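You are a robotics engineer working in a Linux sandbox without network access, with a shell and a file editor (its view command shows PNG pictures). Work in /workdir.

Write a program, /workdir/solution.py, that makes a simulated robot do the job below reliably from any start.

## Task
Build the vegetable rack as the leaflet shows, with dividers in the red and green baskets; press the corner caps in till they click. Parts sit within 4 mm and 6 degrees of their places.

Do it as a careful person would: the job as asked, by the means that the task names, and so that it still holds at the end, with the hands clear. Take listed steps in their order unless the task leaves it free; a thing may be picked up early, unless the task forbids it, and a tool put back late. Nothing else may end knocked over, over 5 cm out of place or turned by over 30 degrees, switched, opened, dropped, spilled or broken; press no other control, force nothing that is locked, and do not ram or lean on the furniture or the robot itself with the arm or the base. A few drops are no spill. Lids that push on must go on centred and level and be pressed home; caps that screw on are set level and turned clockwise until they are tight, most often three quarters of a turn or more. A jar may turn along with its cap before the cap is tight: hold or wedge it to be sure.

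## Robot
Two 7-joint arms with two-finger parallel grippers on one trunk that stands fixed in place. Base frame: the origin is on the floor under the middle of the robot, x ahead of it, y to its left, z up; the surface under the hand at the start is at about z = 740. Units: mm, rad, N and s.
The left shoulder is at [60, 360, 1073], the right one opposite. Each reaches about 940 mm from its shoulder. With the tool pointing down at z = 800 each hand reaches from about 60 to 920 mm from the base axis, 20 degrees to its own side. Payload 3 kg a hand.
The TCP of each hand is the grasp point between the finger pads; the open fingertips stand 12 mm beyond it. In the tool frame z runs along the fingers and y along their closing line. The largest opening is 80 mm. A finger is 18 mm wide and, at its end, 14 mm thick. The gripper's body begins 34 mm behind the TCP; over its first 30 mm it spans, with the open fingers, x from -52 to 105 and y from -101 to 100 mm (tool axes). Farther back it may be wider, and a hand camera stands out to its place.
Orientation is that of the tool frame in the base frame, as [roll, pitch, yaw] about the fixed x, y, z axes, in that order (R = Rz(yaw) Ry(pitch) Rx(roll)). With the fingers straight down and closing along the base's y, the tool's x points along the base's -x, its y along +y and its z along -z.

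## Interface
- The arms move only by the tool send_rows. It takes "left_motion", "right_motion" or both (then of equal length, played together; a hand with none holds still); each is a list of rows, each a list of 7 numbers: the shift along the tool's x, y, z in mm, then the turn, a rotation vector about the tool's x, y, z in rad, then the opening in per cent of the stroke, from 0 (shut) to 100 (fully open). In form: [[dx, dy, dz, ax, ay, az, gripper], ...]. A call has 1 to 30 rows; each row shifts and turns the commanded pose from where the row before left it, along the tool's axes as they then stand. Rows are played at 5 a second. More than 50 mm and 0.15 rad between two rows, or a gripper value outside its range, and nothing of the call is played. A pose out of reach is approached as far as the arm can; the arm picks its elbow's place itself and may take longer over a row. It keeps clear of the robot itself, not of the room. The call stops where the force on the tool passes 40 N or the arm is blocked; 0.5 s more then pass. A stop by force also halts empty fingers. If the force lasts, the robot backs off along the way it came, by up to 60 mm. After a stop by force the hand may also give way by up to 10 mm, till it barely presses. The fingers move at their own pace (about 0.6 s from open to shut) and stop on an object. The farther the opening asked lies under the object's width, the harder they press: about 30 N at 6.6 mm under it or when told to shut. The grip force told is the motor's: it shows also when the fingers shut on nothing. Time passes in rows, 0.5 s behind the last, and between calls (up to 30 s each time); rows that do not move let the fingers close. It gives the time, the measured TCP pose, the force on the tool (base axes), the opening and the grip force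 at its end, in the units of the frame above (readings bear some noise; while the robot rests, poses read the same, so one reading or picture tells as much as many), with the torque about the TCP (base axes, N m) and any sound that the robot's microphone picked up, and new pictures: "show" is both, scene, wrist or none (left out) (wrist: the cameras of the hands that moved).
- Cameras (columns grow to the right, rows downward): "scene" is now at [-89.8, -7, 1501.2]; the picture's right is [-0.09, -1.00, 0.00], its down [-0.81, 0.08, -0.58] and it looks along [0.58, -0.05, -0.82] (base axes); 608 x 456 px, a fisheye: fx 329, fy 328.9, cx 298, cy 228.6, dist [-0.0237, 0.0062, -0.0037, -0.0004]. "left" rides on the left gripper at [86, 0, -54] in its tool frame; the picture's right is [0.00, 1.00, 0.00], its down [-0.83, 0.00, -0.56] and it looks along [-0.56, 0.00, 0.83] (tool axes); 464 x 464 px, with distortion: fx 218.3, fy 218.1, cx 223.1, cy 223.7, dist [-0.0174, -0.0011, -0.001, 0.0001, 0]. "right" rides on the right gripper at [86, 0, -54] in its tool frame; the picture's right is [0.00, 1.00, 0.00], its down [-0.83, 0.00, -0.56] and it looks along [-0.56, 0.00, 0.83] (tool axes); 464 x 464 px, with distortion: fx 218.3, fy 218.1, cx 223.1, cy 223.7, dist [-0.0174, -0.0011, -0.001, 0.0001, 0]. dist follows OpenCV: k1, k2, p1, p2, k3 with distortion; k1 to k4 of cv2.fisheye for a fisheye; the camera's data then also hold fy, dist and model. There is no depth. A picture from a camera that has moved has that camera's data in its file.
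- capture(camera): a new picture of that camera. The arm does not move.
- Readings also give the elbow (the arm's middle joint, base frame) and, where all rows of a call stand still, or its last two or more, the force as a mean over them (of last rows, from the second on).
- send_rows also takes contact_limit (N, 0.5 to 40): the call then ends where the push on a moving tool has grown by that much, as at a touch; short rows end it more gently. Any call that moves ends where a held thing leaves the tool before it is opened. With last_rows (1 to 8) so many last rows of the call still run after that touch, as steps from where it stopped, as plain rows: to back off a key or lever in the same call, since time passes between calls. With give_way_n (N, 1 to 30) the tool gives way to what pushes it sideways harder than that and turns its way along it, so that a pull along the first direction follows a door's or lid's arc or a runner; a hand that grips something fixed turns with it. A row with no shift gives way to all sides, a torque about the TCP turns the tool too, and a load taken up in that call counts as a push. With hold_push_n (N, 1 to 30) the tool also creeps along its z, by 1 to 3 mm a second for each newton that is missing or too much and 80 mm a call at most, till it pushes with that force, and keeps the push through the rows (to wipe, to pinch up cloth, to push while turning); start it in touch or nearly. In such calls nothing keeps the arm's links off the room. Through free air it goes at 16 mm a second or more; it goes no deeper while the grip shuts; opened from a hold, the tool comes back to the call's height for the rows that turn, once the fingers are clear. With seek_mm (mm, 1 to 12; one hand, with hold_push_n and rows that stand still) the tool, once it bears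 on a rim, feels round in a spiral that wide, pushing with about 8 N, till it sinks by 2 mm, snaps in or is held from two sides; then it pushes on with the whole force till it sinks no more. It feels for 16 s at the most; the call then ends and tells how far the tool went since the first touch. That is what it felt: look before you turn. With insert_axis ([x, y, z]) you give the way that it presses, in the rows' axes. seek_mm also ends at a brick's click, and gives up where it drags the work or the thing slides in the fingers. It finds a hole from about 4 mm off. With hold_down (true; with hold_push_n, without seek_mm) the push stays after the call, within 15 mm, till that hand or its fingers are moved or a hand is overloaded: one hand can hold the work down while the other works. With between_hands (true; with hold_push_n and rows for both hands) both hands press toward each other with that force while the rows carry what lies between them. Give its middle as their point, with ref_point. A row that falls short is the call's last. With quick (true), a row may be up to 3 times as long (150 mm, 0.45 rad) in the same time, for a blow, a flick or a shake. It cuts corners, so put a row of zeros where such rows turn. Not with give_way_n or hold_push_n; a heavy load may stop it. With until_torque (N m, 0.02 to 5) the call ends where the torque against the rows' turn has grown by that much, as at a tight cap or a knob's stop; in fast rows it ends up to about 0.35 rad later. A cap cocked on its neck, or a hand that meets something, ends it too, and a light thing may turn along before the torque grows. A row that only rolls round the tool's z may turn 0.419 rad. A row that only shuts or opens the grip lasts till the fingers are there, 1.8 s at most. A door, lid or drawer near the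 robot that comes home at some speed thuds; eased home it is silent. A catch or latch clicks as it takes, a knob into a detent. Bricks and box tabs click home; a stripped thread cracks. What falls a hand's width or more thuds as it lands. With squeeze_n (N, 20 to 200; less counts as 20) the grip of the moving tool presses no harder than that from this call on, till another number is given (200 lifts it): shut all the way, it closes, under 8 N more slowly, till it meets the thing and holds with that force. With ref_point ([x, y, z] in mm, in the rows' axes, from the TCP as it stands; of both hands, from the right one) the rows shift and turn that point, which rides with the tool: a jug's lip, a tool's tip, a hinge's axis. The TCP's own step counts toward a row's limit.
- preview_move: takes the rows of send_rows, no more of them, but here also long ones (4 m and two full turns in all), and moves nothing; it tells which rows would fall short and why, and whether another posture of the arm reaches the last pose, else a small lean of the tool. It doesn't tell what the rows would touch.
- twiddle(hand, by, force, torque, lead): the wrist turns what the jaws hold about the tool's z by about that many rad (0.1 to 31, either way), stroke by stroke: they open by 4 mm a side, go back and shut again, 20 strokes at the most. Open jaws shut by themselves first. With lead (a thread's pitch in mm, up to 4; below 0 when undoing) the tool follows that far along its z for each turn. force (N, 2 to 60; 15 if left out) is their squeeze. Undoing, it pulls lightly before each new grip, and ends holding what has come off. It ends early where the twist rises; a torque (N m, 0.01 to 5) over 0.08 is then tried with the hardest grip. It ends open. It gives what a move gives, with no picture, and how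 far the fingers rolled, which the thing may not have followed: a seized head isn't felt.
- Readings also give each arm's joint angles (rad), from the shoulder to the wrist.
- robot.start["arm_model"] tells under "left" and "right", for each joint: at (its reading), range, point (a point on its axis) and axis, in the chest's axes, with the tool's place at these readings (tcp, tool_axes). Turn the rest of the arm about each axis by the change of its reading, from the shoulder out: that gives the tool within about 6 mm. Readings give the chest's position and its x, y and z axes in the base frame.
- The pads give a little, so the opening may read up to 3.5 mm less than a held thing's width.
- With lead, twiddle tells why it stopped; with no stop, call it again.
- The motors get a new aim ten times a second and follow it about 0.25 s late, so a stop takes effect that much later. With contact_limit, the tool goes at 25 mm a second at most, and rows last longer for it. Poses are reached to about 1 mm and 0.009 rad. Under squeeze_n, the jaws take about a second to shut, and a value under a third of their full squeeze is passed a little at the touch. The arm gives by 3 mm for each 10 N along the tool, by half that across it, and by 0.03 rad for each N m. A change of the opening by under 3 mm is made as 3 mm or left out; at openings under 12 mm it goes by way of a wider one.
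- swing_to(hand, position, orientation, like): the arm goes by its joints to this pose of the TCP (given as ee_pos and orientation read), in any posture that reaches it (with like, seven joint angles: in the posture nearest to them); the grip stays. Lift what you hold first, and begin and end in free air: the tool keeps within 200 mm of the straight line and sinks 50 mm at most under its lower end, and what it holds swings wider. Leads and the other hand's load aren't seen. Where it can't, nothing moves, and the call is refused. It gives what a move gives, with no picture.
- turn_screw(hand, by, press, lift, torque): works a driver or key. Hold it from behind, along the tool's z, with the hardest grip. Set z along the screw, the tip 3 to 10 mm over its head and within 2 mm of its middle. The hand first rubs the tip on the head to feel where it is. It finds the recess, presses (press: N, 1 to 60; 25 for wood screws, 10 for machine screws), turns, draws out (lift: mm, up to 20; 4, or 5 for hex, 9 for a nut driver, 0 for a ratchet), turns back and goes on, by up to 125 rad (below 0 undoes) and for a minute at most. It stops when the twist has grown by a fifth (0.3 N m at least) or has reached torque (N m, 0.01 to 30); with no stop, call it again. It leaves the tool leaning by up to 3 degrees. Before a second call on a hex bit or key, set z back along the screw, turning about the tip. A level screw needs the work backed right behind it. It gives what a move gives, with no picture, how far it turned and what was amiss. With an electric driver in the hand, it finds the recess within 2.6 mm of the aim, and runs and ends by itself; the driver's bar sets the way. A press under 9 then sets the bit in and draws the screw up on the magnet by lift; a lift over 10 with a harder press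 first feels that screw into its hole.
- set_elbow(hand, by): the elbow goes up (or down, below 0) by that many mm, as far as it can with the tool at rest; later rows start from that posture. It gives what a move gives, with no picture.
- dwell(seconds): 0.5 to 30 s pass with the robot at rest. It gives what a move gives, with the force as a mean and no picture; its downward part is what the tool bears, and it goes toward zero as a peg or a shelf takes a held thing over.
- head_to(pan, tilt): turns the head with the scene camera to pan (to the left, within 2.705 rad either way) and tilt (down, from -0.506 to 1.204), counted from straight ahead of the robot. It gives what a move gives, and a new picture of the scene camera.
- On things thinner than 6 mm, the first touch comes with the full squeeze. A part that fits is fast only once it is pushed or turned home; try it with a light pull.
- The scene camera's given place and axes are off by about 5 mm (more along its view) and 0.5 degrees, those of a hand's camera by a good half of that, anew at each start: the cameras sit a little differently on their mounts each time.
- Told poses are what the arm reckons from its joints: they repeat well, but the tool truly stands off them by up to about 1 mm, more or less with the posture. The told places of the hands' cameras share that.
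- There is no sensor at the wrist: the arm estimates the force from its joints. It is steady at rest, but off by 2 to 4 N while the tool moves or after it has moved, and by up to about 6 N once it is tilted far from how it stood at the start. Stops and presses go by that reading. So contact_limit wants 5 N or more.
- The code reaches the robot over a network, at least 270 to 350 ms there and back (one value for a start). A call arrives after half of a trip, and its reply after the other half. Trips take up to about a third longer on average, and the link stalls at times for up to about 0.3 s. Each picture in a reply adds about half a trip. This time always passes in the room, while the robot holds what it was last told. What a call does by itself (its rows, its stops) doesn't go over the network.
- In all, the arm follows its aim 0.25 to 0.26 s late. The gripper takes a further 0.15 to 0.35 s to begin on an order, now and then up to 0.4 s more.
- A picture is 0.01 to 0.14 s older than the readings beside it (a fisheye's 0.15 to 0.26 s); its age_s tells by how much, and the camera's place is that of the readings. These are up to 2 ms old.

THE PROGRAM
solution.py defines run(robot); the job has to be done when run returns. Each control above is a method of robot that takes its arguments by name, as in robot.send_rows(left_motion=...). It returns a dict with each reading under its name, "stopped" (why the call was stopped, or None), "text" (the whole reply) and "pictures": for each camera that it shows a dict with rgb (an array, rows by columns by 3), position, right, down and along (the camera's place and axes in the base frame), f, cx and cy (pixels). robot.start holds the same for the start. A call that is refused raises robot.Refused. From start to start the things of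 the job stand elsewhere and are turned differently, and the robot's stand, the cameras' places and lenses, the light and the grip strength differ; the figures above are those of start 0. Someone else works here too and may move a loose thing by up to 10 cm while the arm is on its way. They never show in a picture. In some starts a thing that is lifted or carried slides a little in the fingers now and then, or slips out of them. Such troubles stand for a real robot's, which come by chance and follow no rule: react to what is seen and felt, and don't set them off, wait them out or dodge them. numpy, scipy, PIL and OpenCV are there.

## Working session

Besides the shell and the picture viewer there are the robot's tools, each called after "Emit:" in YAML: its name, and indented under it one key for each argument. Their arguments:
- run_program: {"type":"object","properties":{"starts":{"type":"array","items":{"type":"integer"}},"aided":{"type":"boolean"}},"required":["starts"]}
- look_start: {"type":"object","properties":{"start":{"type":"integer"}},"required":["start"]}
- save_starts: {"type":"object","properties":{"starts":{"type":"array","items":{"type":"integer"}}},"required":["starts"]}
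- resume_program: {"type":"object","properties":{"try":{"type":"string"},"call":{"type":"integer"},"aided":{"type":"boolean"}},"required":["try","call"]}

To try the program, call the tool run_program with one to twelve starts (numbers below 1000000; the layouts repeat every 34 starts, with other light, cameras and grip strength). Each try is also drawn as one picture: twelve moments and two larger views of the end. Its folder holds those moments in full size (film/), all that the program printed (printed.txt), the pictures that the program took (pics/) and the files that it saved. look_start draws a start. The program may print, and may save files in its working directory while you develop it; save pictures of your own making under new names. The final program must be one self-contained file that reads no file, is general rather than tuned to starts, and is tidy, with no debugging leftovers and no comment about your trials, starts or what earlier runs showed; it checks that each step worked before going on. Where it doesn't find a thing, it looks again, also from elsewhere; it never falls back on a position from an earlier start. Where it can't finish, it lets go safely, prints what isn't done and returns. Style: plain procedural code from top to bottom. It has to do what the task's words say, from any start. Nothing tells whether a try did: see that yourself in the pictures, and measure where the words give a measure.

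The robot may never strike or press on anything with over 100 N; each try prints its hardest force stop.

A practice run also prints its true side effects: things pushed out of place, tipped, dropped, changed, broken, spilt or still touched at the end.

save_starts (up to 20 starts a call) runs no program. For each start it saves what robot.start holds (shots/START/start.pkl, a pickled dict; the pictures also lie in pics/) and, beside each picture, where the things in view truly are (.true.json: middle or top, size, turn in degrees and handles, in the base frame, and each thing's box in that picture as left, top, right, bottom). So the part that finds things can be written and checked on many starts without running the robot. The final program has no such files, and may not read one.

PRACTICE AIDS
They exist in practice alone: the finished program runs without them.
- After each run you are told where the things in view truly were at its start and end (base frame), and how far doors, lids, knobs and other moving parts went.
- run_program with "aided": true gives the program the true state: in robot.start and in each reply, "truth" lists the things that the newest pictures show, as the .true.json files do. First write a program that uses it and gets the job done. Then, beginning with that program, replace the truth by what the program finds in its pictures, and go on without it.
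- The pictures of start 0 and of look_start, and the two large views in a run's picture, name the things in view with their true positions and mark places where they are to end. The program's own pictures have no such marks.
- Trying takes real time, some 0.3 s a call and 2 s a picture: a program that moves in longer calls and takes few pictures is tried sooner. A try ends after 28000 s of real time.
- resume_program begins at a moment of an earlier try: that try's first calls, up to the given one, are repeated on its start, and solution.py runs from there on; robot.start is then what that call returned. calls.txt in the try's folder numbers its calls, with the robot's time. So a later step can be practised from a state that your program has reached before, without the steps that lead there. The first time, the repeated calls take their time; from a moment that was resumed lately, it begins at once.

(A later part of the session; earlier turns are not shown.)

```bash
cd /workdir/dev && cat e_plan.py && cat c_arms.py
```

```text
# ---------------------------------------------------------------- choosing a grip

# How high a carried part is kept above things: high enough for it to slide in the jaws, where the arm's reach allows.
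HOVERS = (46, 40, 34, 28)

# turns: those that leave the part as it was.  grips: tool poses in its frame, each with a cost.
# opening and width: of the jaws round it and on it.  slant: the most that their line may slope.
# lookout: the height for a last look before gripping.  depth: how far it goes into its seat.
# slips: how far it may come to lie off its grip, along and about the level line between the jaws,
# their closing line and the way down; the likeliest case first.
HANDLING = dict.fromkeys(BASKETS, dict(
    turns=HALF_TURNS, opening=32, width=(1, 6), slant=0.2, lookout=100, depth=18,
    slips=[[5, 2, 8, 0.02, 0.04, 0.015], [5, 2, 32, 0.02, 0.12, 0.015]],
    grips=[(hanging([x, WALL[1], z], yaw, lean), abs(x) / 14 + (z + 24) / 5)
           for x, z, yaw, lean in grid((-58, -20, 0, 20, 58), (-24, -14), (0, np.pi), span(0.3, 0.075))]
    + [(hanging([WALL[0], y, -18], yaw, lean), 6)
       for y, yaw, lean in grid((-20, 0, 20), (-np.pi / 2, np.pi / 2), span(0.3, 0.075))]))
HANDLING["divider"] = dict(
    turns=HALF_TURNS + [DOWN @ turn for turn in HALF_TURNS],
    opening=24, width=(1.5, 6), slant=0.2, lookout=64, depth=46,
    slips=[[2, 3, 2, 0.02, 0.03, 0.02], [3, 3, 35, 0.02, 0.03, 0.02], [5, 3, 8, 0.02, 0.12, 0.02]],
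    grips=[(hanging([x, 0, z + 7 * abs(lean)], 0, lean), abs(x) / 8 + (z - 7) / 1.5)
           for x, z, lean in grid(span(25, 25), (7, 12, 19), span(0.45, 0.075))])
HANDLING["post"] = dict(
    turns=SPINS + [DOWN @ spin for spin in SPINS], opening=44, width=(12, 25), slant=0.2, lookout=55, depth=18,
    slips=[[2.4, 2, 2.4, 0.02, 0.04, 1e-4], [4, 2, 30, 0.02, 0.1, 1e-4], [5, 3, 8, 0.02, 0.2, 1e-4]],
    grips=[(hanging(z * Z, 0, lean), (z - 19) / 1.5) for z in (19, 24) for lean in span(0.9, 0.15)])
HANDLING["cap"] = dict(
    turns=SPINS, opening=37, width=(19, 27), slant=0.2, lookout=35, depth=12,
    slips=[[5, 3, 10, 0.02, 0.25, 1e-4]],
    grips=[(hanging((2 + 10 * np.cos(lean) + 9 * abs(np.sin(lean))) * Z, 0, lean) @ pose(-2 * Z), 0)
           for lean in span(1.5, 0.15)]
    + [(hanging([-side * 3.3, 0, 2 + 10 * np.cos(lean) + 9 * np.sin(lean)], 0, -side * lean) @ pose(-2 * Z), 2)
       for side, lean in grid((-1, 1), (0.45, 0.6, 0.75, 0.9, 1.05, 1.2))]
    + [(hanging(5 * Z, 0, side * lean) @ pose(-7 * Z), 10) for side, lean in grid((-1, 1), (1.1, 1.3, 1.55))])

# A post that has fallen over may also be taken from its side, with the fingertips, anywhere along its length.
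FALLEN_POST = dict(HANDLING["post"], opening=31, grips=HANDLING["post"]["grips"] + [
    (hanging(z * Z, 0, lean) @ pose(-short * Z), short + abs(z - 20) / 5 + 8 * (0.7 < lean < 1.3))
    for z, short, lean in grid((-26, -18, -9, 0, 9, 15, 20, 26, 40), (6, 8.5), span(1.5, 0.15))
    if abs(lean) > 0.5 and (48 - z) * np.cos(lean) < 27])

# Grips to pass a part on to the other hand: a flat divider across its edges, an upturned cap by its pin.
# shown: how the part is turned when the hands meet.
PASSING = dict(
    divider=dict(HANDLING["divider"], opening=80, width=(50, 60), slant=1.1, lookout=45, depth=18,
                 slips=[[3, 2, 2, 0.03, 0.03, 0.02]], shown=[np.eye(4)],
                 grips=[(pose([x, 10.5, 0], np.pi / 2 * X) @ pose(turn=np.pi * Z), (x + 50) / 4) for x in (-50, -36)]),
    cap=dict(HANDLING["cap"], opening=34, width=(10, 16), grips=[(pose(-14 * Z), 0)],
             shown=[pose(turn=side * np.pi / 2 * X) for side in (-1, 1)]))

# Ways to stand the shut fingers behind a part that they are to push: low, or high enough to clear a ring.
SWEEPING = dict(opening=0, slant=0.2, grips=[
    (hanging([0, 0, z + 9 * abs(np.sin(lean))], yaw, lean) @ pose(-12 * Z), z)
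    for z, yaw, lean in grid((1.5, 7, 12, 17), span(np.pi, np.pi / 4)[1:], span(0.72, 0.24))])


def clearances(heights):
    """For the fingers, the hand and the forearm: the map padded by several margins, and the cost of each's breach."""
    floored = np.maximum(heights, BOARD)
    return [[(padded(heights, margin), cost) for margin, cost in ((0, np.inf), (4, 2), (7, 1))],
            [(padded(floored, margin), cost) for margin, cost in ((0, np.inf), (3, 20), (9, 2), (18, 1))],
            [(padded(floored, margin), cost) for margin, cost in ((55, np.inf), (68, 2), (80, 1))]]


def grip_costs(cell, hand, how, kind, T, maps, headroom, ruled_out=()):
    """For a part at T: how awkward each of its turns and grips is for this arm (infinite if impossible)."""
    poses = np.array([T @ turn @ grip for turn in how["turns"] for grip, _ in how["grips"]])
    _, bearing, _, roll, *lean = about_shoulder(hand, poses).T
    tilt = np.hypot(*lean)
    strain = np.maximum(*[abs(stretch(hand, shifted(poses, rise * Z)) - 468) for rise in (0, headroom)])
    costs = (tilt / 0.35) ** 2 + ((roll + 0.4) / 2.2) ** 4 + (np.maximum(strain - 205, 0) / 22) ** 2 + bearing ** 2
    elbow_room = np.linalg.norm(wrist_centres(hand, poses) - shoulder(other_hand(hand)), axis=1)
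    costs += np.where(elbow_room < 290, np.inf, (np.maximum(380 - elbow_room, 0) / 30) ** 2)
    costs[(tilt > 1.6) | (strain > 248) | (abs(roll + 0.8) > 2.7) | (abs(poses[:, 2, 1]) > how["slant"])] = np.inf
    costs[np.isin(np.arange(len(costs)) % len(how["grips"]), ruled_out)] = np.inf
    for failed in cell["failed"][hand]:
        apart = np.linalg.norm((poses - failed)[:, :3] * [30, 30, 30, 1], axis=(1, 2))
        costs += 200 / (1 + apart) ** 1.7
    viable = np.flatnonzero(np.isfinite(costs))
    if len(viable):
        fingers = finger_cloud(how["opening"])
        fingers = carried(poses[viable], fingers[abs(fingers[:, 1]) > 0.55 * how["opening"]])
        if how is not PASSING["divider"]:
            costs[viable[fingers[..., 2].min(1) < min(underside(kind, T), BOARD) + 1]] = np.inf
        clouds = fingers, carried(poses[viable], HAND_CLOUD), forearm_points(hand, poses[viable])
        for points, margins in zip(clouds, maps):
            for heights, cost in margins:
                costs[viable[rise_needed(heights, points) > 0]] += cost
    return costs.reshape(len(how["turns"]), -1)


def seat_pose(seat):
    return seat["base"]["pose"] @ seat["local"]


def spot_seat(T):
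    """A place to set a part down at that is no part of the rack."""
    return dict(base=dict(kind=None, pose=T), local=np.eye(4))


def all_plans(cell, parts, seats, liking, how):
    """For each hand, part and seat the least awkward way; liking adds to the cost of a part and a seat."""
    kind, before, plans = parts[0]["kind"], clearances(relief(cell)), []
    after = clearances(relief(cell, parts[0])) if len(parts) == 1 else before
    for hand in [hand for hand in SIDES if hand != cell["waiting"]]:
        picks = [grip_costs(cell, hand, how, kind, part["pose"], before, how["lookout"]) for part in parts]
        ruled_out = np.flatnonzero(np.isinf(picks).all(axis=(0, 1)))
        places = [grip_costs(cell, hand, how, kind, seat_pose(seat), after, how["depth"] + HOVERS[-1], ruled_out)
                  for seat in seats]
        for (part, pick), (seat, place) in itertools.product(zip(parts, picks), zip(seats, places)):
            costs = pick.min(0) + place.min(0) + [cost for _, cost in how["grips"]]
            costs += distance(part["pose"], seat_pose(seat)) / 150
            n = costs.argmin()
            taken, placed = how["turns"][pick[:, n].argmin()], how["turns"][place[:, n].argmin()]
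            grip = taken @ how["grips"][n][0]
            plans.append(dict(cost=costs[n] + 0.6 * (hand != cell["busy"]) + liking(part, seat), hand=hand, how=how,
                              part=part, seat=seat, grip=grip, held=inverse(grip), turn=placed @ inverse(taken)))
    return plans


def best_plan(*arguments):
    return min(all_plans(*arguments), key=lambda plan: plan["cost"])


def tool_poses(plan):
    """Where the tool takes hold of the part, and where it lets go."""
    return plan["part"]["pose"] @ plan["grip"], seat_pose(plan["seat"]) @ plan["turn"] @ plan["grip"]


def carrying_way(cell, plan, start, goal):
    """Poses that carry the part from start to a place above the tool's goal."""
    aboves = np.array([shifted(goal, (plan["how"]["depth"] + hover) * Z) for hover in HOVERS])
    n = np.maximum(stretch(plan["hand"], aboves), EASY_STRETCH - 5).argmin()
    return route(cell, plan["hand"], start, aboves[n], plan["part"], shifted(plan["held"], (HOVERS[n] - 22) * Z))


def thinned(way):
    """Enough of a route's poses to stand for it in a preview."""
    return way[1:-2:len(way) // 11 + 1] + way[-2:]


def first_shortfall(cell, plan):
    """The first of the plan's two tool poses that the arm can't get to, or None."""
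    hand, (pick, place), poses = plan["hand"], tool_poses(plan), []
    for way, goal in ((route(cell, hand, tool_pose(cell, hand), shifted(pick, plan["how"]["lookout"] * Z)), pick),
                      (carrying_way(cell, plan, pick, place), place)):
        poses += thinned(way) + [goal]
        if falls_short(cell, hand, poses):
            log("PREVIEW", len(poses))
            return goal
    return None


def no_liking(part, seat):
    return 0


def handling(parts):
    fallen = all(part["kind"] == "post" and abs(part["pose"][2, 2]) < 0.9 for part in parts)
    return FALLEN_POST if fallen else HANDLING[parts[0]["kind"]]


def choose(cell, parts, seats, liking=no_liking, how=None):
    """The best plan that the arm can really follow, or None."""
    for _ in range(12 if parts and seats else 0):
        plan = best_plan(cell, parts, seats, liking, how or handling(parts))
        log("PLAN", plan["part"]["kind"], plan["hand"], round(plan["cost"], 1), plan["part"]["pose"][:3, 3], seat_pose(plan["seat"])[:3, 3], about_shoulder(plan["hand"], np.array(tool_poses(plan)))[:, 3:].ravel(), plan["grip"][:3, 3])
        if not np.isfinite(plan["cost"]):
            break
        make_room(cell, plan["hand"])
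        if first_shortfall(cell, plan) is None:
            return plan
        park(cell, plan["hand"])
        shortfall = first_shortfall(cell, plan)
        if shortfall is None:
            return plan
        cell["failed"][plan["hand"]].append(shortfall)
    return None

# ---------------------------------------------------------------- the arms' geometry

SIDES = dict(left=1, right=-1)
DOWN = pose(turn=np.pi * Y)
EASY_STRETCH = 700.0
PARKED = [-0.85, -0.45, 0, 2.33, 0, 1.27, -0.35]
HAND_CLOUD = np.vstack([box_cloud(solid, 14.0, 5.0 if solid[1, 2] > -70 else 14.0) for solid in HAND_BOXES])
TOOL_CLOUD = np.vstack([HAND_CLOUD, finger_cloud(50)])


def shoulder(hand):
    return np.array([60.0, SIDES[hand] * 360.0, 1073.0])


def hanging(position, yaw=0.0, lean=0.0):
    """A pose with the fingers pointing down, or leaning towards the camera's side."""
    return pose(position, yaw * Z) @ pose(turn=lean * Y) @ DOWN


def wrist_centres(hand, poses):
    axis = poses[:, :3, 2]
    flange = poses[:, :3, 3] - 207 * axis
    return flange + 88 * across(shoulder(hand) - flange, axis)


def stretch(hand, poses):
    return np.linalg.norm(wrist_centres(hand, poses) - shoulder(hand), axis=1)


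def forearm_points(hand, poses):
    """Points in the forearm and in the housing on the wrist's inner side, for an elbow that is more or less up."""
    axis, length, points = poses[:, :3, 2], stretch(hand, poses)[:, None], []
    back = (shoulder(hand) - wrist_centres(hand, poses)) / length
    bend = np.arccos(np.clip((length ** 2 + 393 ** 2 - 327 ** 2) / (2 * 393 * length), -1, 1))
    for swivel in (-0.2, 0.1, 0.4):
        up = across(Z + swivel * SIDES[hand] * np.cross(back, Z), back)
        along = np.cos(bend) * back + np.sin(bend) * up
        out = across(along, axis)
        wrists = poses[:, :3, 3] - 207 * axis + 88 * out
        points += [wrists + gone * along for gone in range(0, 300, 60)]
        points.append(wrists + 75 * SIDES[hand] * np.cross(out, axis))
    return np.stack(points, axis=1)


def about_shoulder(hand, poses):
    """Poses as radius, bearing, height, the last joint's roll and the tool's lean (two numbers)."""
    x, y, _ = (poses[:, :3, 3] - shoulder(hand)).T
    bearing = np.arctan2(y, x)
    turns = Rotation.from_rotvec(-bearing[:, None] * Z) * Rotation.from_matrix(poses[:, :3, :3])
    axis = turns.apply(Z)
    lean = unit(np.cross(-Z, axis)) * np.arccos(np.clip(-axis[:, 2:], -1, 1))
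    ahead = (Rotation.from_rotvec(-lean) * turns).apply(-X)
    roll = (SIDES[hand] * np.arctan2(ahead[:, 1], ahead[:, 0]) + 3.93) % (2 * np.pi) - 3.93
    return np.column_stack([np.hypot(x, y), bearing, poses[:, 2, 3], roll, lean[:, :2]])


def arc(hand, start, goal, widest):
    """Poses from start to goal round the shoulder, within a radius, rolling the way that the last joint can."""
    a, b = about_shoulder(hand, np.array([start, goal]))
    corners = [a, np.append(min(a[0], widest), a[1:]), np.append(min(b[0], widest), b[1:]), b]
    stations = [a]
    for a, b in zip(corners, corners[1:]):
        length = np.linalg.norm((b - a) * [1, max(a[0], b[0]), 1, 280, 280, 280])
        stations += list(np.linspace(a, b, int(np.ceil(length / 38)) + 1)[1:])
    return np.array([pose(shoulder(hand) * [1, 1, 0], bearing * Z) @ pose([radius, 0, z], [*lean, 0])
                     @ hanging([0, 0, 0], SIDES[hand] * roll) for radius, bearing, z, roll, *lean in stations])


def within_reach(hand, T, pivot):
    """T, leaned about the pivot just enough to be easy for the arm."""
    axis = unit(np.cross(Z, T[:3, 3] - shoulder(hand)))
    poses = np.array([pose(pivot, lean * axis) @ shifted(T, -np.array(pivot))
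                      for lean in sorted(span(0.7, 0.05), key=abs)])
    return poses[np.maximum(abs(stretch(hand, poses) - 475), 205).argmin()]


# ---------------------------------------------------------------- keeping clear

MAP_CORNER, MAP_SIZE, MAP_CELL = np.array([0, -800]), (600, 800), 2.0


def map_cells(points):
    cells = np.round((points[..., :2] - MAP_CORNER) / MAP_CELL).astype(int)
    return tuple(np.moveaxis(np.clip(cells, 0, np.array(MAP_SIZE) - 1), -1, 0))


def add_to_map(heights, points):
    np.maximum.at(heights, map_cells(points), points[:, 2])


def rims(cell):
    """The heights of the rack's baskets so far."""
    return [part["pose"][2, 3] for part in cell["parts"] if part["fitted"] and part["kind"] in BASKETS]


def relief(cell, skip=None):
    """A map of how high the things on the table stand, and a hand that waits to pass something on."""
    heights = cell["fixtures"].copy()
    if cell["waiting"]:
        cloud = np.vstack([HAND_CLOUD, finger_cloud(jaw_width(cell, cell["waiting"]))])
        add_to_map(heights, apply(tool_pose(cell, cell["waiting"]), cloud))
    for part in cell["parts"]:
        if part is not skip:
            add_to_map(heights, apply(part["pose"], SHAPES[part["kind"]]["cloud"]))
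    return heights - cell["leeway"]


def backdrop(view, centre):
    """A map of the pale things that rise behind the board: the leaflet and the wall."""
    points = np.column_stack([grid(*map(range, MAP_SIZE)) * MAP_CELL + MAP_CORNER, np.full(np.prod(MAP_SIZE), TABLE)])
    paleness = sample(layers(view, "post")[0], project(view, points))
    apart, behind = np.linalg.norm(points[:, :2] - centre[:2], axis=1), points[:, 0] > centre[0] + 108
    paleness -= np.median(paleness[apart < 300])
    bar = np.clip(0.75 * np.percentile(paleness[behind & (apart < 400)], 92), 1.2, 1.6)
    pale = ((paleness > bar) & behind).reshape(MAP_SIZE).astype(np.uint8)
    pale = cv2.morphologyEx(pale, cv2.MORPH_OPEN, np.ones((5, 5)))
    pale = np.maximum.accumulate(cv2.morphologyEx(pale, cv2.MORPH_CLOSE, np.ones((35, 35))), axis=0)
    pale = cv2.morphologyEx(pale, cv2.MORPH_OPEN, np.ones((1, 21)))
    return np.float32(pale * np.minimum(TABLE + 30 + 4 * MAP_CELL * np.cumsum(pale, axis=0), 1020))


def padded(heights, margin):
    """The map with everything on it grown by the margin."""
    cells = max(round(margin / MAP_CELL), 1)
    square = np.ones((2 * int(0.42 * cells) + 1,) * 2)
    diamond = cv2.getStructuringElement(cv2.MORPH_CROSS, (3, 3))
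    return cv2.dilate(cv2.dilate(heights, square), diamond, iterations=cells - int(0.42 * cells)) + margin


def rise_needed(heights, points):
    """How far each set of points has to rise to lie above the map."""
    return (heights[map_cells(points)] - points[..., 2]).max(1)


def carried(poses, cloud):
    return cloud @ poses[:, :3, :3].transpose(0, 2, 1) + poses[:, None, :3, 3]


def obstacles(cell, load=None):
    """The maps that the hand and the forearm keep above on their way."""
    heights = np.maximum(relief(cell, load), RED_RIM) + cell["allowance"]
    return padded(heights, 22), padded(heights, 85)


def rise_to_clear(maps, hand, poses, cloud=TOOL_CLOUD):
    return np.maximum(rise_needed(maps[0], carried(poses, cloud)), rise_needed(maps[1], forearm_points(hand, poses)))


def route(cell, hand, start, goal, load=None, held=None):
    """Poses from start to goal that keep the arm, and a load at its pose in the hand, above everything."""
    maps, ways = obstacles(cell, load), []
    cloud = np.vstack([TOOL_CLOUD, apply(held, SHAPES[load["kind"]]["cloud"])]) if load else TOOL_CLOUD
    for widest in (2000, 760, 720, 680, 640, 600):
        poses = arc(hand, start, goal, widest)
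        needed = poses[:, 2, 3] + rise_to_clear(maps, hand, poses, cloud)
        ridge = np.minimum(np.maximum.accumulate(needed), np.maximum.accumulate(needed[::-1])[::-1])
        poses[:, 2, 3] = np.maximum(poses[:, 2, 3], maximum_filter1d(ridge, 3))
        ways.append((stretch(hand, poses).max(), poses))
        if ways[-1][0] < EASY_STRETCH:
            break
    return [start, *min(ways, key=lambda way: round(way[0] / 3))[1], goal]


# ---------------------------------------------------------------- moving and looking

class Hitch(Exception):
    """A step went wrong in a way that calls for a fresh look and another try."""


class Failure(Exception):
    """The job can't be finished."""


def tool_pose(cell, hand):
    T = pose(cell["reading"][hand + "_ee_pos"])
    T[:3, :3] = Rotation.from_euler("xyz", cell["reading"][hand + "_orientation"]).as_matrix()
    return T


def jaw_width(cell, hand):
    return cell["reading"][hand + "_gripper_width"]


def rows_through(poses, opening, step=45.0, turn=0.145):
    rows = []
    for change in (inverse(A) @ B for A, B in zip(poses, poses[1:])):
        shift, spin = change[:3, 3], turn_of(change)
        count = int(np.ceil(max(np.linalg.norm(shift) / step, np.linalg.norm(spin) / turn) - 1e-3))
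        rows += [[*Rotation.from_rotvec(-spin * k / count).apply(shift / count), *spin / count, opening / 0.8]
                 for k in range(count)]
    return np.array(rows).tolist()


def play(cell, hand, rows, **options):
    """Play the rows. Returns whether they ended at a touch; anything else that stops them is a hitch."""
    for first in range(0, len(rows), 30):
        try:
            reading = cell["robot"].send_rows(**{hand + "_motion": rows[first:first + 30]}, show="none", **options)
        except cell["robot"].Refused as refusal:
            raise Hitch(f"the {hand} arm's move was refused: {refusal}") from refusal
        cell["reading"] = reading
        cell["clicks"] += len(re.findall("heard.*(snap|click)", reading["text"]))
        if "as much as was asked" in (reading["stopped"] or ""):
            return True
        if reading["stopped"] or "out of reach" in reading["text"]:
            raise Hitch(f"the {hand} arm stopped: {reading['stopped'] or 'out of reach'}")
    return False


def falls_short(cell, hand, poses):
    rows = rows_through([tool_pose(cell, hand), *poses], 40, step=2000.0, turn=2.0)
    try:
        return "fall short" in cell["robot"].preview_move(**{hand + "_motion": rows})["text"]
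    except cell["robot"].Refused:
        return True


def follow(cell, hand, poses, step=45.0, **options):
    return play(cell, hand, rows_through([tool_pose(cell, hand), *poses], cell["opening"][hand], step), **options)


def lift(cell, hand, by, step=45.0, **options):
    return follow(cell, hand, [shifted(tool_pose(cell, hand), by * Z)], step, **options)


def set_jaws(cell, hand, opening):
    if opening != cell["opening"][hand]:
        cell["opening"][hand] = opening
        play(cell, hand, [[0, 0, 0, 0, 0, 0, opening / 0.8]])


def travel(cell, hand, goal):
    follow(cell, hand, route(cell, hand, tool_pose(cell, hand), goal))


def other_hand(hand):
    return "left" if hand == "right" else "right"


def parking_spot(hand):
    return hanging([330, SIDES[hand] * 670, 1150], SIDES[hand] * 0.5)


def swing_home(cell, hand):
    """From free air, go by the joints to the parking spot and its plain posture."""
    spot = parking_spot(hand)
    angles = Rotation.from_matrix(spot[:3, :3]).as_euler("xyz")
    with contextlib.suppress(cell["robot"].Refused):
        cell["reading"] = cell["robot"].swing_to(
            hand=hand, position=spot[:3, 3].tolist(), orientation=angles.tolist(), like=PARKED)


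def park(cell, hand):
    """Take the arm to its side of the table, and straighten out its posture there."""
    spot = parking_spot(hand)
    if distance(spot, tool_pose(cell, hand)) > 20:
        try:
            travel(cell, hand, spot)
        except Hitch:
            here = tool_pose(cell, hand)
            follow(cell, hand, [shifted(here, 50 * across((spot - here)[:3, 3], Z))], 5.0, contact_limit=8)
            raise
    if np.abs(np.subtract(cell["reading"][hand + "_joint angles"], PARKED)[:3]).max() > 0.9:
        swing_home(cell, hand)


def unwind(cell, hand):
    """Free an arm whose wrist has flipped over or whose joints are at their ends.

    It rises straight up or, where it can't, as a whole about its shoulder, and then swings home.
    """
    joints, here = cell["reading"][hand + "_joint angles"], tool_pose(cell, hand)
    if abs(joints[4]) > 2 or joints[5] < 0 or f"{hand} hand out of reach" in cell["reading"]["text"]:
        rise, outstretched = max(1180 - here[2, 3], 20), shifted(here, -shoulder(hand))
        way, axis = [shifted(here, rise * Z)], np.cross(outstretched[:3, 3], Z)
        if falls_short(cell, hand, way):
            way = [pose(shoulder(hand), share * min(rise / np.linalg.norm(axis), 0.9) * unit(axis)) @ outstretched
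                   for share in np.linspace(0.1, 1, 10)]
        with contextlib.suppress(Hitch):
            follow(cell, hand, way, 10.0, contact_limit=10)
        log("NOTE unwind", hand, len(way), tool_pose(cell, hand)[:3, 3])
        if tool_pose(cell, hand)[2, 3] > relief(cell).max() + 60:
            swing_home(cell, hand)


def make_room(cell, hand):
    """Get the other arm out of this one's way."""
    if not cell["waiting"]:
        park(cell, other_hand(hand))


def look(cell, camera):
    picture = cell["robot"].capture(camera=camera)["pictures"][camera]
    if camera == "scene":
        return make_view(picture)
    return make_view(picture, cell["mounts"][camera], tool_pose(cell, camera), jaw_width(cell, camera), max(rims(cell)))


def look_from(cell, hand, T, target):
    """Go to the pose, or as near as is safe and easy while still facing the target, and take a picture."""
    make_room(cell, hand)
    cell["opening"][hand], start = 80, tool_pose(cell, hand)
    for _ in range(3):
        way = route(cell, hand, start, within_reach(hand, T, target))
        T = shifted(T, (way[-2] - way[-1])[:3, 3])
    follow(cell, hand, way[:-1])
    return look(cell, hand)
```

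```bash
cd /workdir/dev && cat a_shapes.py && cat mc.py t86.py tp.py
```

```text
"""Build the vegetable rack: dividers, posts, baskets and caps in the leaflet's order.

Poses are 4x4 matrices in the base frame (mm, rad). Every part is found by matching a
model of its edges to the pictures, and looked at again before it is gripped, while it
is held over its place, and after it has been let go.
"""
import contextlib
import functools
import itertools
import re

import cv2
import numpy as np
from scipy.ndimage import maximum_filter1d
from scipy.optimize import least_squares
from scipy.spatial.transform import Rotation

# ---------------------------------------------------------------- the kit's measures

TABLE = 740.0
BOARD = 752.0
HOLDER_TOP = 772.0
RING_TOP = 767.5
CAP_RING_OFFSET = 75.0
RED_RIM = 810.0
RACK_TOP = 1047.0
BASKET_HEIGHT = 50.0
BASKET_FLOOR = 46.0
WALL = (111.2, 66.2)
SOCKETS = [(sx * 103.0, sy * 58.0) for sx in (-1, 1) for sy in (-1, 1)]
SLOTS = (-36.3, 36.3)
POST_BODY = 60.0
DIVIDER_HALF = (63.5, 2.0, 28.0)
POST_PROFILE = [(0, -48), (5, -48), (7.4, -44), (7.4, -30), (11, -30),
                (11, 30), (7.4, 30), (7.4, 44), (5, 48), (0, 48)]
CAP_PROFILE = [(0, -12), (4.8, -12), (7, -8.5), (7, 0), (12.5, 0), (12.5, 10), (9.7, 15), (0, 15)]
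BASKETS = ("red", "yellow", "green")
KIT = dict(red=1, yellow=1, green=1, divider=4, post=8, cap=4)
NAMES = {kind: kind + " basket" * (kind in BASKETS) for kind in KIT}

X, Y, Z = np.eye(3)


# ---------------------------------------------------------------- poses

def pose(position=(0, 0, 0), turn=(0, 0, 0)):
    T = np.eye(4)
    T[:3, :3] = Rotation.from_rotvec(np.array(turn, float)).as_matrix()
    T[:3, 3] = position
    return T


def inverse(T):
    out = np.eye(4)
    out[:3, :3] = T[:3, :3].T
    out[:3, 3] = -T[:3, 3] @ T[:3, :3]
    return out


def apply(T, points):
    return np.asarray(points, float) @ T[:3, :3].T + T[:3, 3]


def shifted(T, by):
    return pose(by) @ T


def turn_of(T):
    return Rotation.from_matrix(T[:3, :3]).as_rotvec()


def unit(v):
    return v / np.maximum(np.linalg.norm(v, axis=-1, keepdims=True), 1e-9)


def across(v, axis):
    """The direction of v's part at right angles to the axis."""
    return unit(v - (v * axis).sum(-1, keepdims=True) * axis)


def distance(A, B):
    return np.linalg.norm(A[:3, 3] - B[:3, 3])


def heading(T):
    return np.arctan2(T[1, 0], T[0, 0])


def grid(*axes):
    return np.array(list(itertools.product(*axes)), float)


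def span(reach, step):
    count = int(round(reach / step))
    return np.arange(-count, count + 1) * step


def box(x0, x1, y0, y1, z0, z1):
    return np.sort(np.array([[x0, y0, z0], [x1, y1, z1]], float), axis=0)


def box_points(corners, step, faces=1):
    """Points on the faces of a box; with faces=2, on its edges."""
    points = grid(*[np.linspace(a, b, int((b - a) / step) + 2) for a, b in corners.T])
    return points[np.isclose(points[:, None], corners).sum(axis=(1, 2)) >= faces]


def box_cloud(solid, face_step, edge_step):
    return np.vstack([box_points(solid, face_step), box_points(solid, edge_step, faces=2)])


# ---------------------------------------------------------------- shapes
# An edge sample is (point, normal of one face, normal of the other, is it on the outline).
# It shows where just one of its faces looks at the camera; a crease always shows.

def crease(point, face, outward):
    return point, face + 0.01 * outward, -face + 0.01 * outward, False


def lathe_edges(profile, centre=(0, 0, 0), facets=32, step=6.0):
    profile = np.array(profile, float)
    runs = np.diff(profile, axis=0)
    slopes = unit(runs[:, ::-1] * [1, -1])
    edges = []
    for angle in np.arange(facets) * 2 * np.pi / facets:
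        out, left, right = [np.array([np.cos(angle + d), np.sin(angle + d), 0])
                            for d in (0, np.pi / facets, -np.pi / facets)]
        for k, (run, (nr, nz)) in enumerate(zip(runs, slopes)):
            count = int(np.ceil(abs(run[1]) / step))
            for r, z in profile[k] + run * (np.arange(count)[:, None] + 0.5) / max(count, 1):
                edges.append((centre + r * out + z * Z, nr * left + nz * Z, nr * right + nz * Z, True))
            if k and runs[k - 1, 0] * run[1] > runs[k - 1, 1] * run[0]:
                (r, z), (pr, pz) = profile[k], slopes[k - 1]
                edges.append((centre + r * out + z * Z, pr * out + pz * Z, nr * out + nz * Z, True))
    return edges


def circle_creases(radius, centre, inward=False, count=24):
    outs = [np.array([np.cos(a), np.sin(a), 0]) for a in np.arange(count) * 2 * np.pi / count]
    return [crease(centre + radius * out, Z, -out if inward else out) for out in outs]


def make_shape(edges, boxes, cloud):
    points, first, second, outline = (np.array(column) for column in zip(*edges))
    return dict(points=points, first=first, second=second, outline=outline, boxes=np.array(boxes),
                cloud=np.unique(np.round(cloud), axis=0), radius=np.linalg.norm(points, axis=1).max())


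def lathe_shape(profile, creases=()):
    boxes = [box(-0.7 * r0, 0.7 * r0, -0.7 * r0, 0.7 * r0, z0, z1)
             for (r0, z0), (r1, z1) in zip(profile, profile[1:]) if r0 == r1]
    cloud = [edge[0] for edge in lathe_edges(profile, facets=12, step=8.0)]
    return make_shape(lathe_edges(profile) + list(creases), boxes, cloud)


def divider_shape():
    half = np.array(DIVIDER_HALF)
    edges = []
    for along, a, b in ((0, 1, 2), (2, 0, 1), (1, 2, 0)):
        stations = span(half[along] - 4, 5.0) if along != 1 else span(0.8, 0.4)
        for sa, sb, s in grid((-1, 1), (-1, 1), stations):
            na, nb = sa * np.eye(3)[a], sb * np.eye(3)[b]
            point = s * np.eye(3)[along] + (half[a] - 0.1) * na + (half[b] - 0.1) * nb
            edges.append((point, na, nb, True))
            if along == 1:
                edges += [crease(point, na, nb)] * 2
    solid = np.array([-half, half])
    return make_shape(edges, [solid * [0.99, 0.8, 0.98]], box_cloud(solid, 8.0, 3.0))


def basket_shape():
    """The origin is in the middle of the rim, x runs along the long walls."""
    low = -BASKET_HEIGHT
    edges, boxes = [], [box(-110, 110, -65, 65, low + 0.5, -BASKET_FLOOR - 0.5)]
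    for x, y in SOCKETS:
        centre = np.array([x, y, 0])
        tube = lathe_edges([(0, low), (12, low), (12, 0), (0, 0)], centre, step=12.0)
        edges += [edge for edge in tube if ((edge[0] - centre)[:2] * np.sign([x, y])).max() > 9]
        edges += circle_creases(8.9, centre, inward=True) + circle_creases(11.9, centre)
        boxes.append(box(x - 8.4, x + 8.4, y - 8.4, y + 8.4, low + 0.5, -1))
    for s in (-1, 1):
        for out, along, middle, reach in ((s * X, Y, WALL[0], 42), (s * Y, X, WALL[1], 84)):
            for station in span(reach, 7.0):
                top = middle * out + station * along
                edges += [(top + 1.7 * out, Z, out, True), (top + 1.7 * out + low * Z, -Z, out, True),
                          crease(top + 1.7 * out, Z, out), crease(top - 1.7 * out, Z, -out)]
            ends = [(middle + d) * out + d * (reach + 6) * along for d in (-1, 1)]
            boxes.append(np.sort([ends[0] + (low + 0.5) * Z, ends[1] - Z], axis=0))
    for i, j in grid(range(-7, 8), range(-3, 4)):
        for side in (X, -X, Y, -Y):
            edges.append((np.array([12 * i, 12.57 * j, -BASKET_FLOOR]) + side * [2.9, 3.1, 0], Z, -side, False))
    cloud = [box_cloud(solid, 10.0, 4.0) for solid in boxes] + [[edge[0] for edge in edges if not edge[3]]]
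    return make_shape(edges, boxes, np.vstack(cloud))


SHAPES = dict.fromkeys(BASKETS, basket_shape())
SHAPES["post"] = lathe_shape(POST_PROFILE, circle_creases(11, 30 * Z))
SHAPES["cap"] = lathe_shape(CAP_PROFILE, circle_creases(9.7, 15 * Z, count=40))
SHAPES["divider"] = divider_shape()
SHAPES["board"] = dict(boxes=np.array([box(-247, 87, -417, 417, -20, -4)]), radius=500)


def finger_boxes(width):
    gap = width / 2
    tiers = ((9, 0, 14, -8, 12), (10, 8, 22, -20, -8), (11, 13, 29, -34, -20))
    return [box(-half, half, s * (gap + inner), s * (gap + outer), z0, z1)
            for half, inner, outer, z0, z1 in tiers for s in (-1, 1)]


def finger_cloud(width):
    return np.vstack([box_points(solid, 4.0) for solid in finger_boxes(width)])


# The top of each kind's holder, in the frame of a part that stands in it.
DISC = np.array([point for point in grid(span(11, 1), span(11, 1), [0]) if np.linalg.norm(point) < 11.5])
HOLDERS = dict(post=DISC - 32.5 * Z, cap=DISC - 2 * Z, divider=box_points(box(-67, 67, -6, 6, -8, -8), 2.0))
HAND_BOXES = [box(-18, 18, -101, 101, -100, -34), box(-24, 24, -101, 101, -100, -44),
              box(-53, 70, -18, 18, -95, -62), box(-53, -24, -18, 18, -90, -44),
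              box(68, 106, -18, 18, -85, -46), box(-45, 45, -45, 45, -290, -80),
              box(-75, 45, -75, 75, -155, -105)]


# offline: can a part that has fallen anywhere be got into its seat?
from tp import *
import tp,sys,time
kind=sys.argv[1]; runs=open('/tmp/runs17.txt').read().split()
trail=[]
def transfer(cell,parts,seats,liking=no_liking):
    if not(parts and seats): return False
    p=best_plan(cell,parts,seats,liking,handling(parts))
    if not np.isfinite(p['cost']): return False
    T=seat_pose(p['seat']); trail.append(('' if p['part'].get('searched') else 'o')+p['part']['kind'][0]+('seat' if p['seat']['base']['kind'] else 'stand' if abs(T[2,2])>.9 else 'lay')+'%.0f'%(p['cost']-liking(p['part'],p['seat'])))
    p['part']['pose']=T@p['turn'];p['part']['fitted']=p['seat']['filled']=p['seat']['base']['kind'] is not None
    return True
def sweep(cell,parts,seats):
    for hand,path,shift in itertools.islice(sweeps(cell,parts[0]),1):
        trail.append('sweep%.0f'%np.linalg.norm(shift)); parts[0]['pose']=shifted(parts[0]['pose'],shift); cell['failed'][hand].append(path[0]); return True
    return False
def hand_over(cell,parts,seats):
    k=parts[0]['kind']; maps=clearances(relief(cell)); p=parts[0]
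    c=min(grip_costs(cell,h,PASSING[k],k,p['pose'],maps,45).min() for h in SIDES)
    if not np.isfinite(c): return False
    trail.append('pass%.0f'%c); p['pose']=seat_pose(seats[0]); p['fitted']=seats[0]['filled']=True; return True
tp.find_again=lambda *a:None; tp.transfer=transfer; tp.sweep=sweep; tp.hand_over=hand_over; tp.print=lambda *a:None
def case(seed):
    rng=np.random.default_rng(seed); run=runs[rng.integers(len(runs))]; cell=load(run); rack=parts_of(cell,'red')[0]['pose'][:3,3]
    step=rng.choice([i for i,s in enumerate(STEPS) if s[0]==kind]); n=rng.integers(len(seats_on(cell['parts'][0],kind)))
    for i,(k,carrier) in enumerate(STEPS[:step+1]):
        ps=sorted(loose(cell,k),key=lambda p:distance(p['pose'],pose(rack))+rng.uniform(0,40)); seats=seats_on(parts_of(cell,carrier)[0],k); rng.shuffle(seats)
        for p,s in list(zip(ps,seats))[:n if i==step else 9]: p['pose']=seat_pose(s); p['fitted']=s['filled']=True
    seats=[s for s in seats if not s['filled']]; part=ps[n]; H=padded(relief(cell,part),0); a=part['pose'][:2,3]; b=seat_pose(seats[0])[:2,3]
    for _ in range(3000):
        xy=a+(b-a)*rng.uniform(0,1)+rng.normal(size=2)*45; rests=RESTS[kind][rng.choice([1,1,2]) if kind=='cap' else 1]
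        T=shifted(rests[rng.integers(len(rests))],[*xy,BOARD])
        if abs(xy[1]-rack[1])>405 or not -245<xy[0]-rack[0]<75: continue
        if rise_needed(H,carried(T[None],SHAPES[kind]['cloud']))[0]<2.1: break
    part['pose']=T; part['searched']=True
    return run,cell,part,seats,step,n
if __name__=='__main__':
  for seed in [int(a) for a in sys.argv[2:]]:
    run,cell,part,seats,step,n=case(seed); T=part['pose']; rack=parts_of(cell,'red')[0]['pose'][:3,3]; trail.clear(); t=time.time()
    try:
        while not part['fitted']:
            persist(fit_one,cell,kind,seats,False); seats=[s for s in seats if not s['filled']]
            if not seats: break
        res='ok' if part['fitted'] else 'skipped'
    except Failure as e: res='FAIL'
    print(seed,res,'L%d'%(int(run.split('start')[1])%34),'step',step,n,(T[:2,3]-rack[:2]).round(),'%.0f'%np.degrees(np.arctan2(T[1,2],T[0,2])),*trail,'%.0fs'%(time.time()-t),flush=True)
from t82 import *
import tp
tp.log=lambda *a:None
def built(cell,upto,count=9):
    rack=parts_of(cell,'red')[0]['pose'][:3,3]
    for i,(k,carrier) in enumerate(STEPS[:upto+1]):
        ps=sorted(loose(cell,k),key=lambda p:distance(p['pose'],pose(rack))); seats=seats_on(parts_of(cell,carrier)[0],k)
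        for p,s in list(zip(ps,seats))[:count if i==upto else 9]: p['pose']=seat_pose(s); p['fitted']=s['filled']=True
    return [s for s in seats if not s['filled']]
def state442():
    run='/workdir/runs/052_start442'; cell=load(run); seats=built(cell,6,0)
    seats.sort(key=lambda s:distance(seat_pose(s),pose([462,23,1030])))
    for p,s in zip(loose(cell,'cap')[1:],seats[1:]): p['pose']=seat_pose(s); p['fitted']=s['filled']=True
    part=loose(cell,'cap')[0]; cell['parts']=all_but(cell,part)
    V=[fileview(f'{run}/pics/{n}_left',cell['mounts']['left'],80,1030) for n in (396,398,400)]
    T,q=best_match(cell,V,'cap',np.array([404,15,763.]),50)
    part.update(pose=T,searched=True); cell['parts'].append(part)
    return cell,part,seats[:1],V,q
if __name__=='__main__':
    cell,part,seats,V,q=state442(); T=part['pose']; print(q,T[:3,3],T[:3,2])
    pickle.dump((cell,seats),open('/tmp/s442.pkl','wb'))
    for hand,path,shift in itertools.islice(sweeps(cell,part),12):
        print(hand,shift.round(),'tip',apply(path[0],12*Z).round(1),'axis',path[0][:3,2],'y',path[0][:3,1])
    for h in SIDES: why(cell,h,'cap',T,35)
    sheet([draw(v,[('cap',T)],3)[500:1100,400:1000] for v in V],3)
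from tl import *
for f in ('c_arms.py','d_survey.py','e_plan.py','f_job.py'): exec(open('/workdir/dev/'+f).read())
log=lambda *a: None
def load(run):
    S=pickle.load(open(run+'/survey.pkl','rb')); S['fixtures']=S['fixtures'].astype(np.float32); S.update(failed=dict(left=[],right=[]),busy=None,waiting=None,allowance=0,leeway=0,doubt=0)
    S['fixtures'][(S['fixtures']>760)&(S['fixtures']<774)]=0; note_holders(S)
    S['board']=dict(kind='board',pose=pose([*S['parts'][0]['pose'][:2,3],BOARD]))
    for p in S['parts']: p.setdefault('searched',False)
    return S
def why(cell,hand,kind,T,headroom,n=6,how=None):
    how=how or HANDLING[kind]; maps=clearances(relief(cell))
    poses=np.array([T@t@g for t in how['turns'] for g,_ in how['grips']])
    _,b,_,roll,*lean=about_shoulder(hand,poses).T; tilt=np.hypot(*lean)
    st=np.maximum(*[abs(stretch(hand,shifted(poses,r*Z))-468) for r in(0,headroom)])
    ok=(tilt<1.6)&(abs(roll+.8)<2.7)&(abs(poses[:,2,1])<how['slant'])
    f=carried(poses,finger_cloud(how['opening']))
    V=np.column_stack([st-244,underside(kind,T)+1-f[...,2].min(1),rise_needed(maps[0][0][0],f),rise_needed(maps[1][0][0],carried(poses,HAND_CLOUD)),rise_needed(maps[2][0][0],forearm_points(hand,poses))])
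    order=np.argsort(np.maximum(V,0).sum(1)+1000*~ok+tilt)
    for i in order[:n]: print(hand,ok[i],'turn',i//len(how['grips']),'grip',i%len(how['grips']),'roll %.2f'%roll[i],'lean',np.array(lean)[:,i],'strain/floor/fing/hand/arm',V[i].round(1))
def showmap(cell):
    h=relief(cell); im=cv2.applyColorMap(np.clip((h-740)/300*255,0,255).astype(np.uint8),cv2.COLORMAP_JET)[::-1,::-1,::-1]
    return np.ascontiguousarray(im)
def events(run,tag,kind):
    """(log line, record) of each tagged look"""
    R={r['n']:r for r in records(run)}; n=None; out=[]
    for l in open(run+'/log.txt'):
        w=l.split()
        if w and w[0].isdigit() and w[1]=='capture': n=int(w[0])
        if w[:2]==[tag,kind]: out.append((l.strip(),R[n]))
    return out
```

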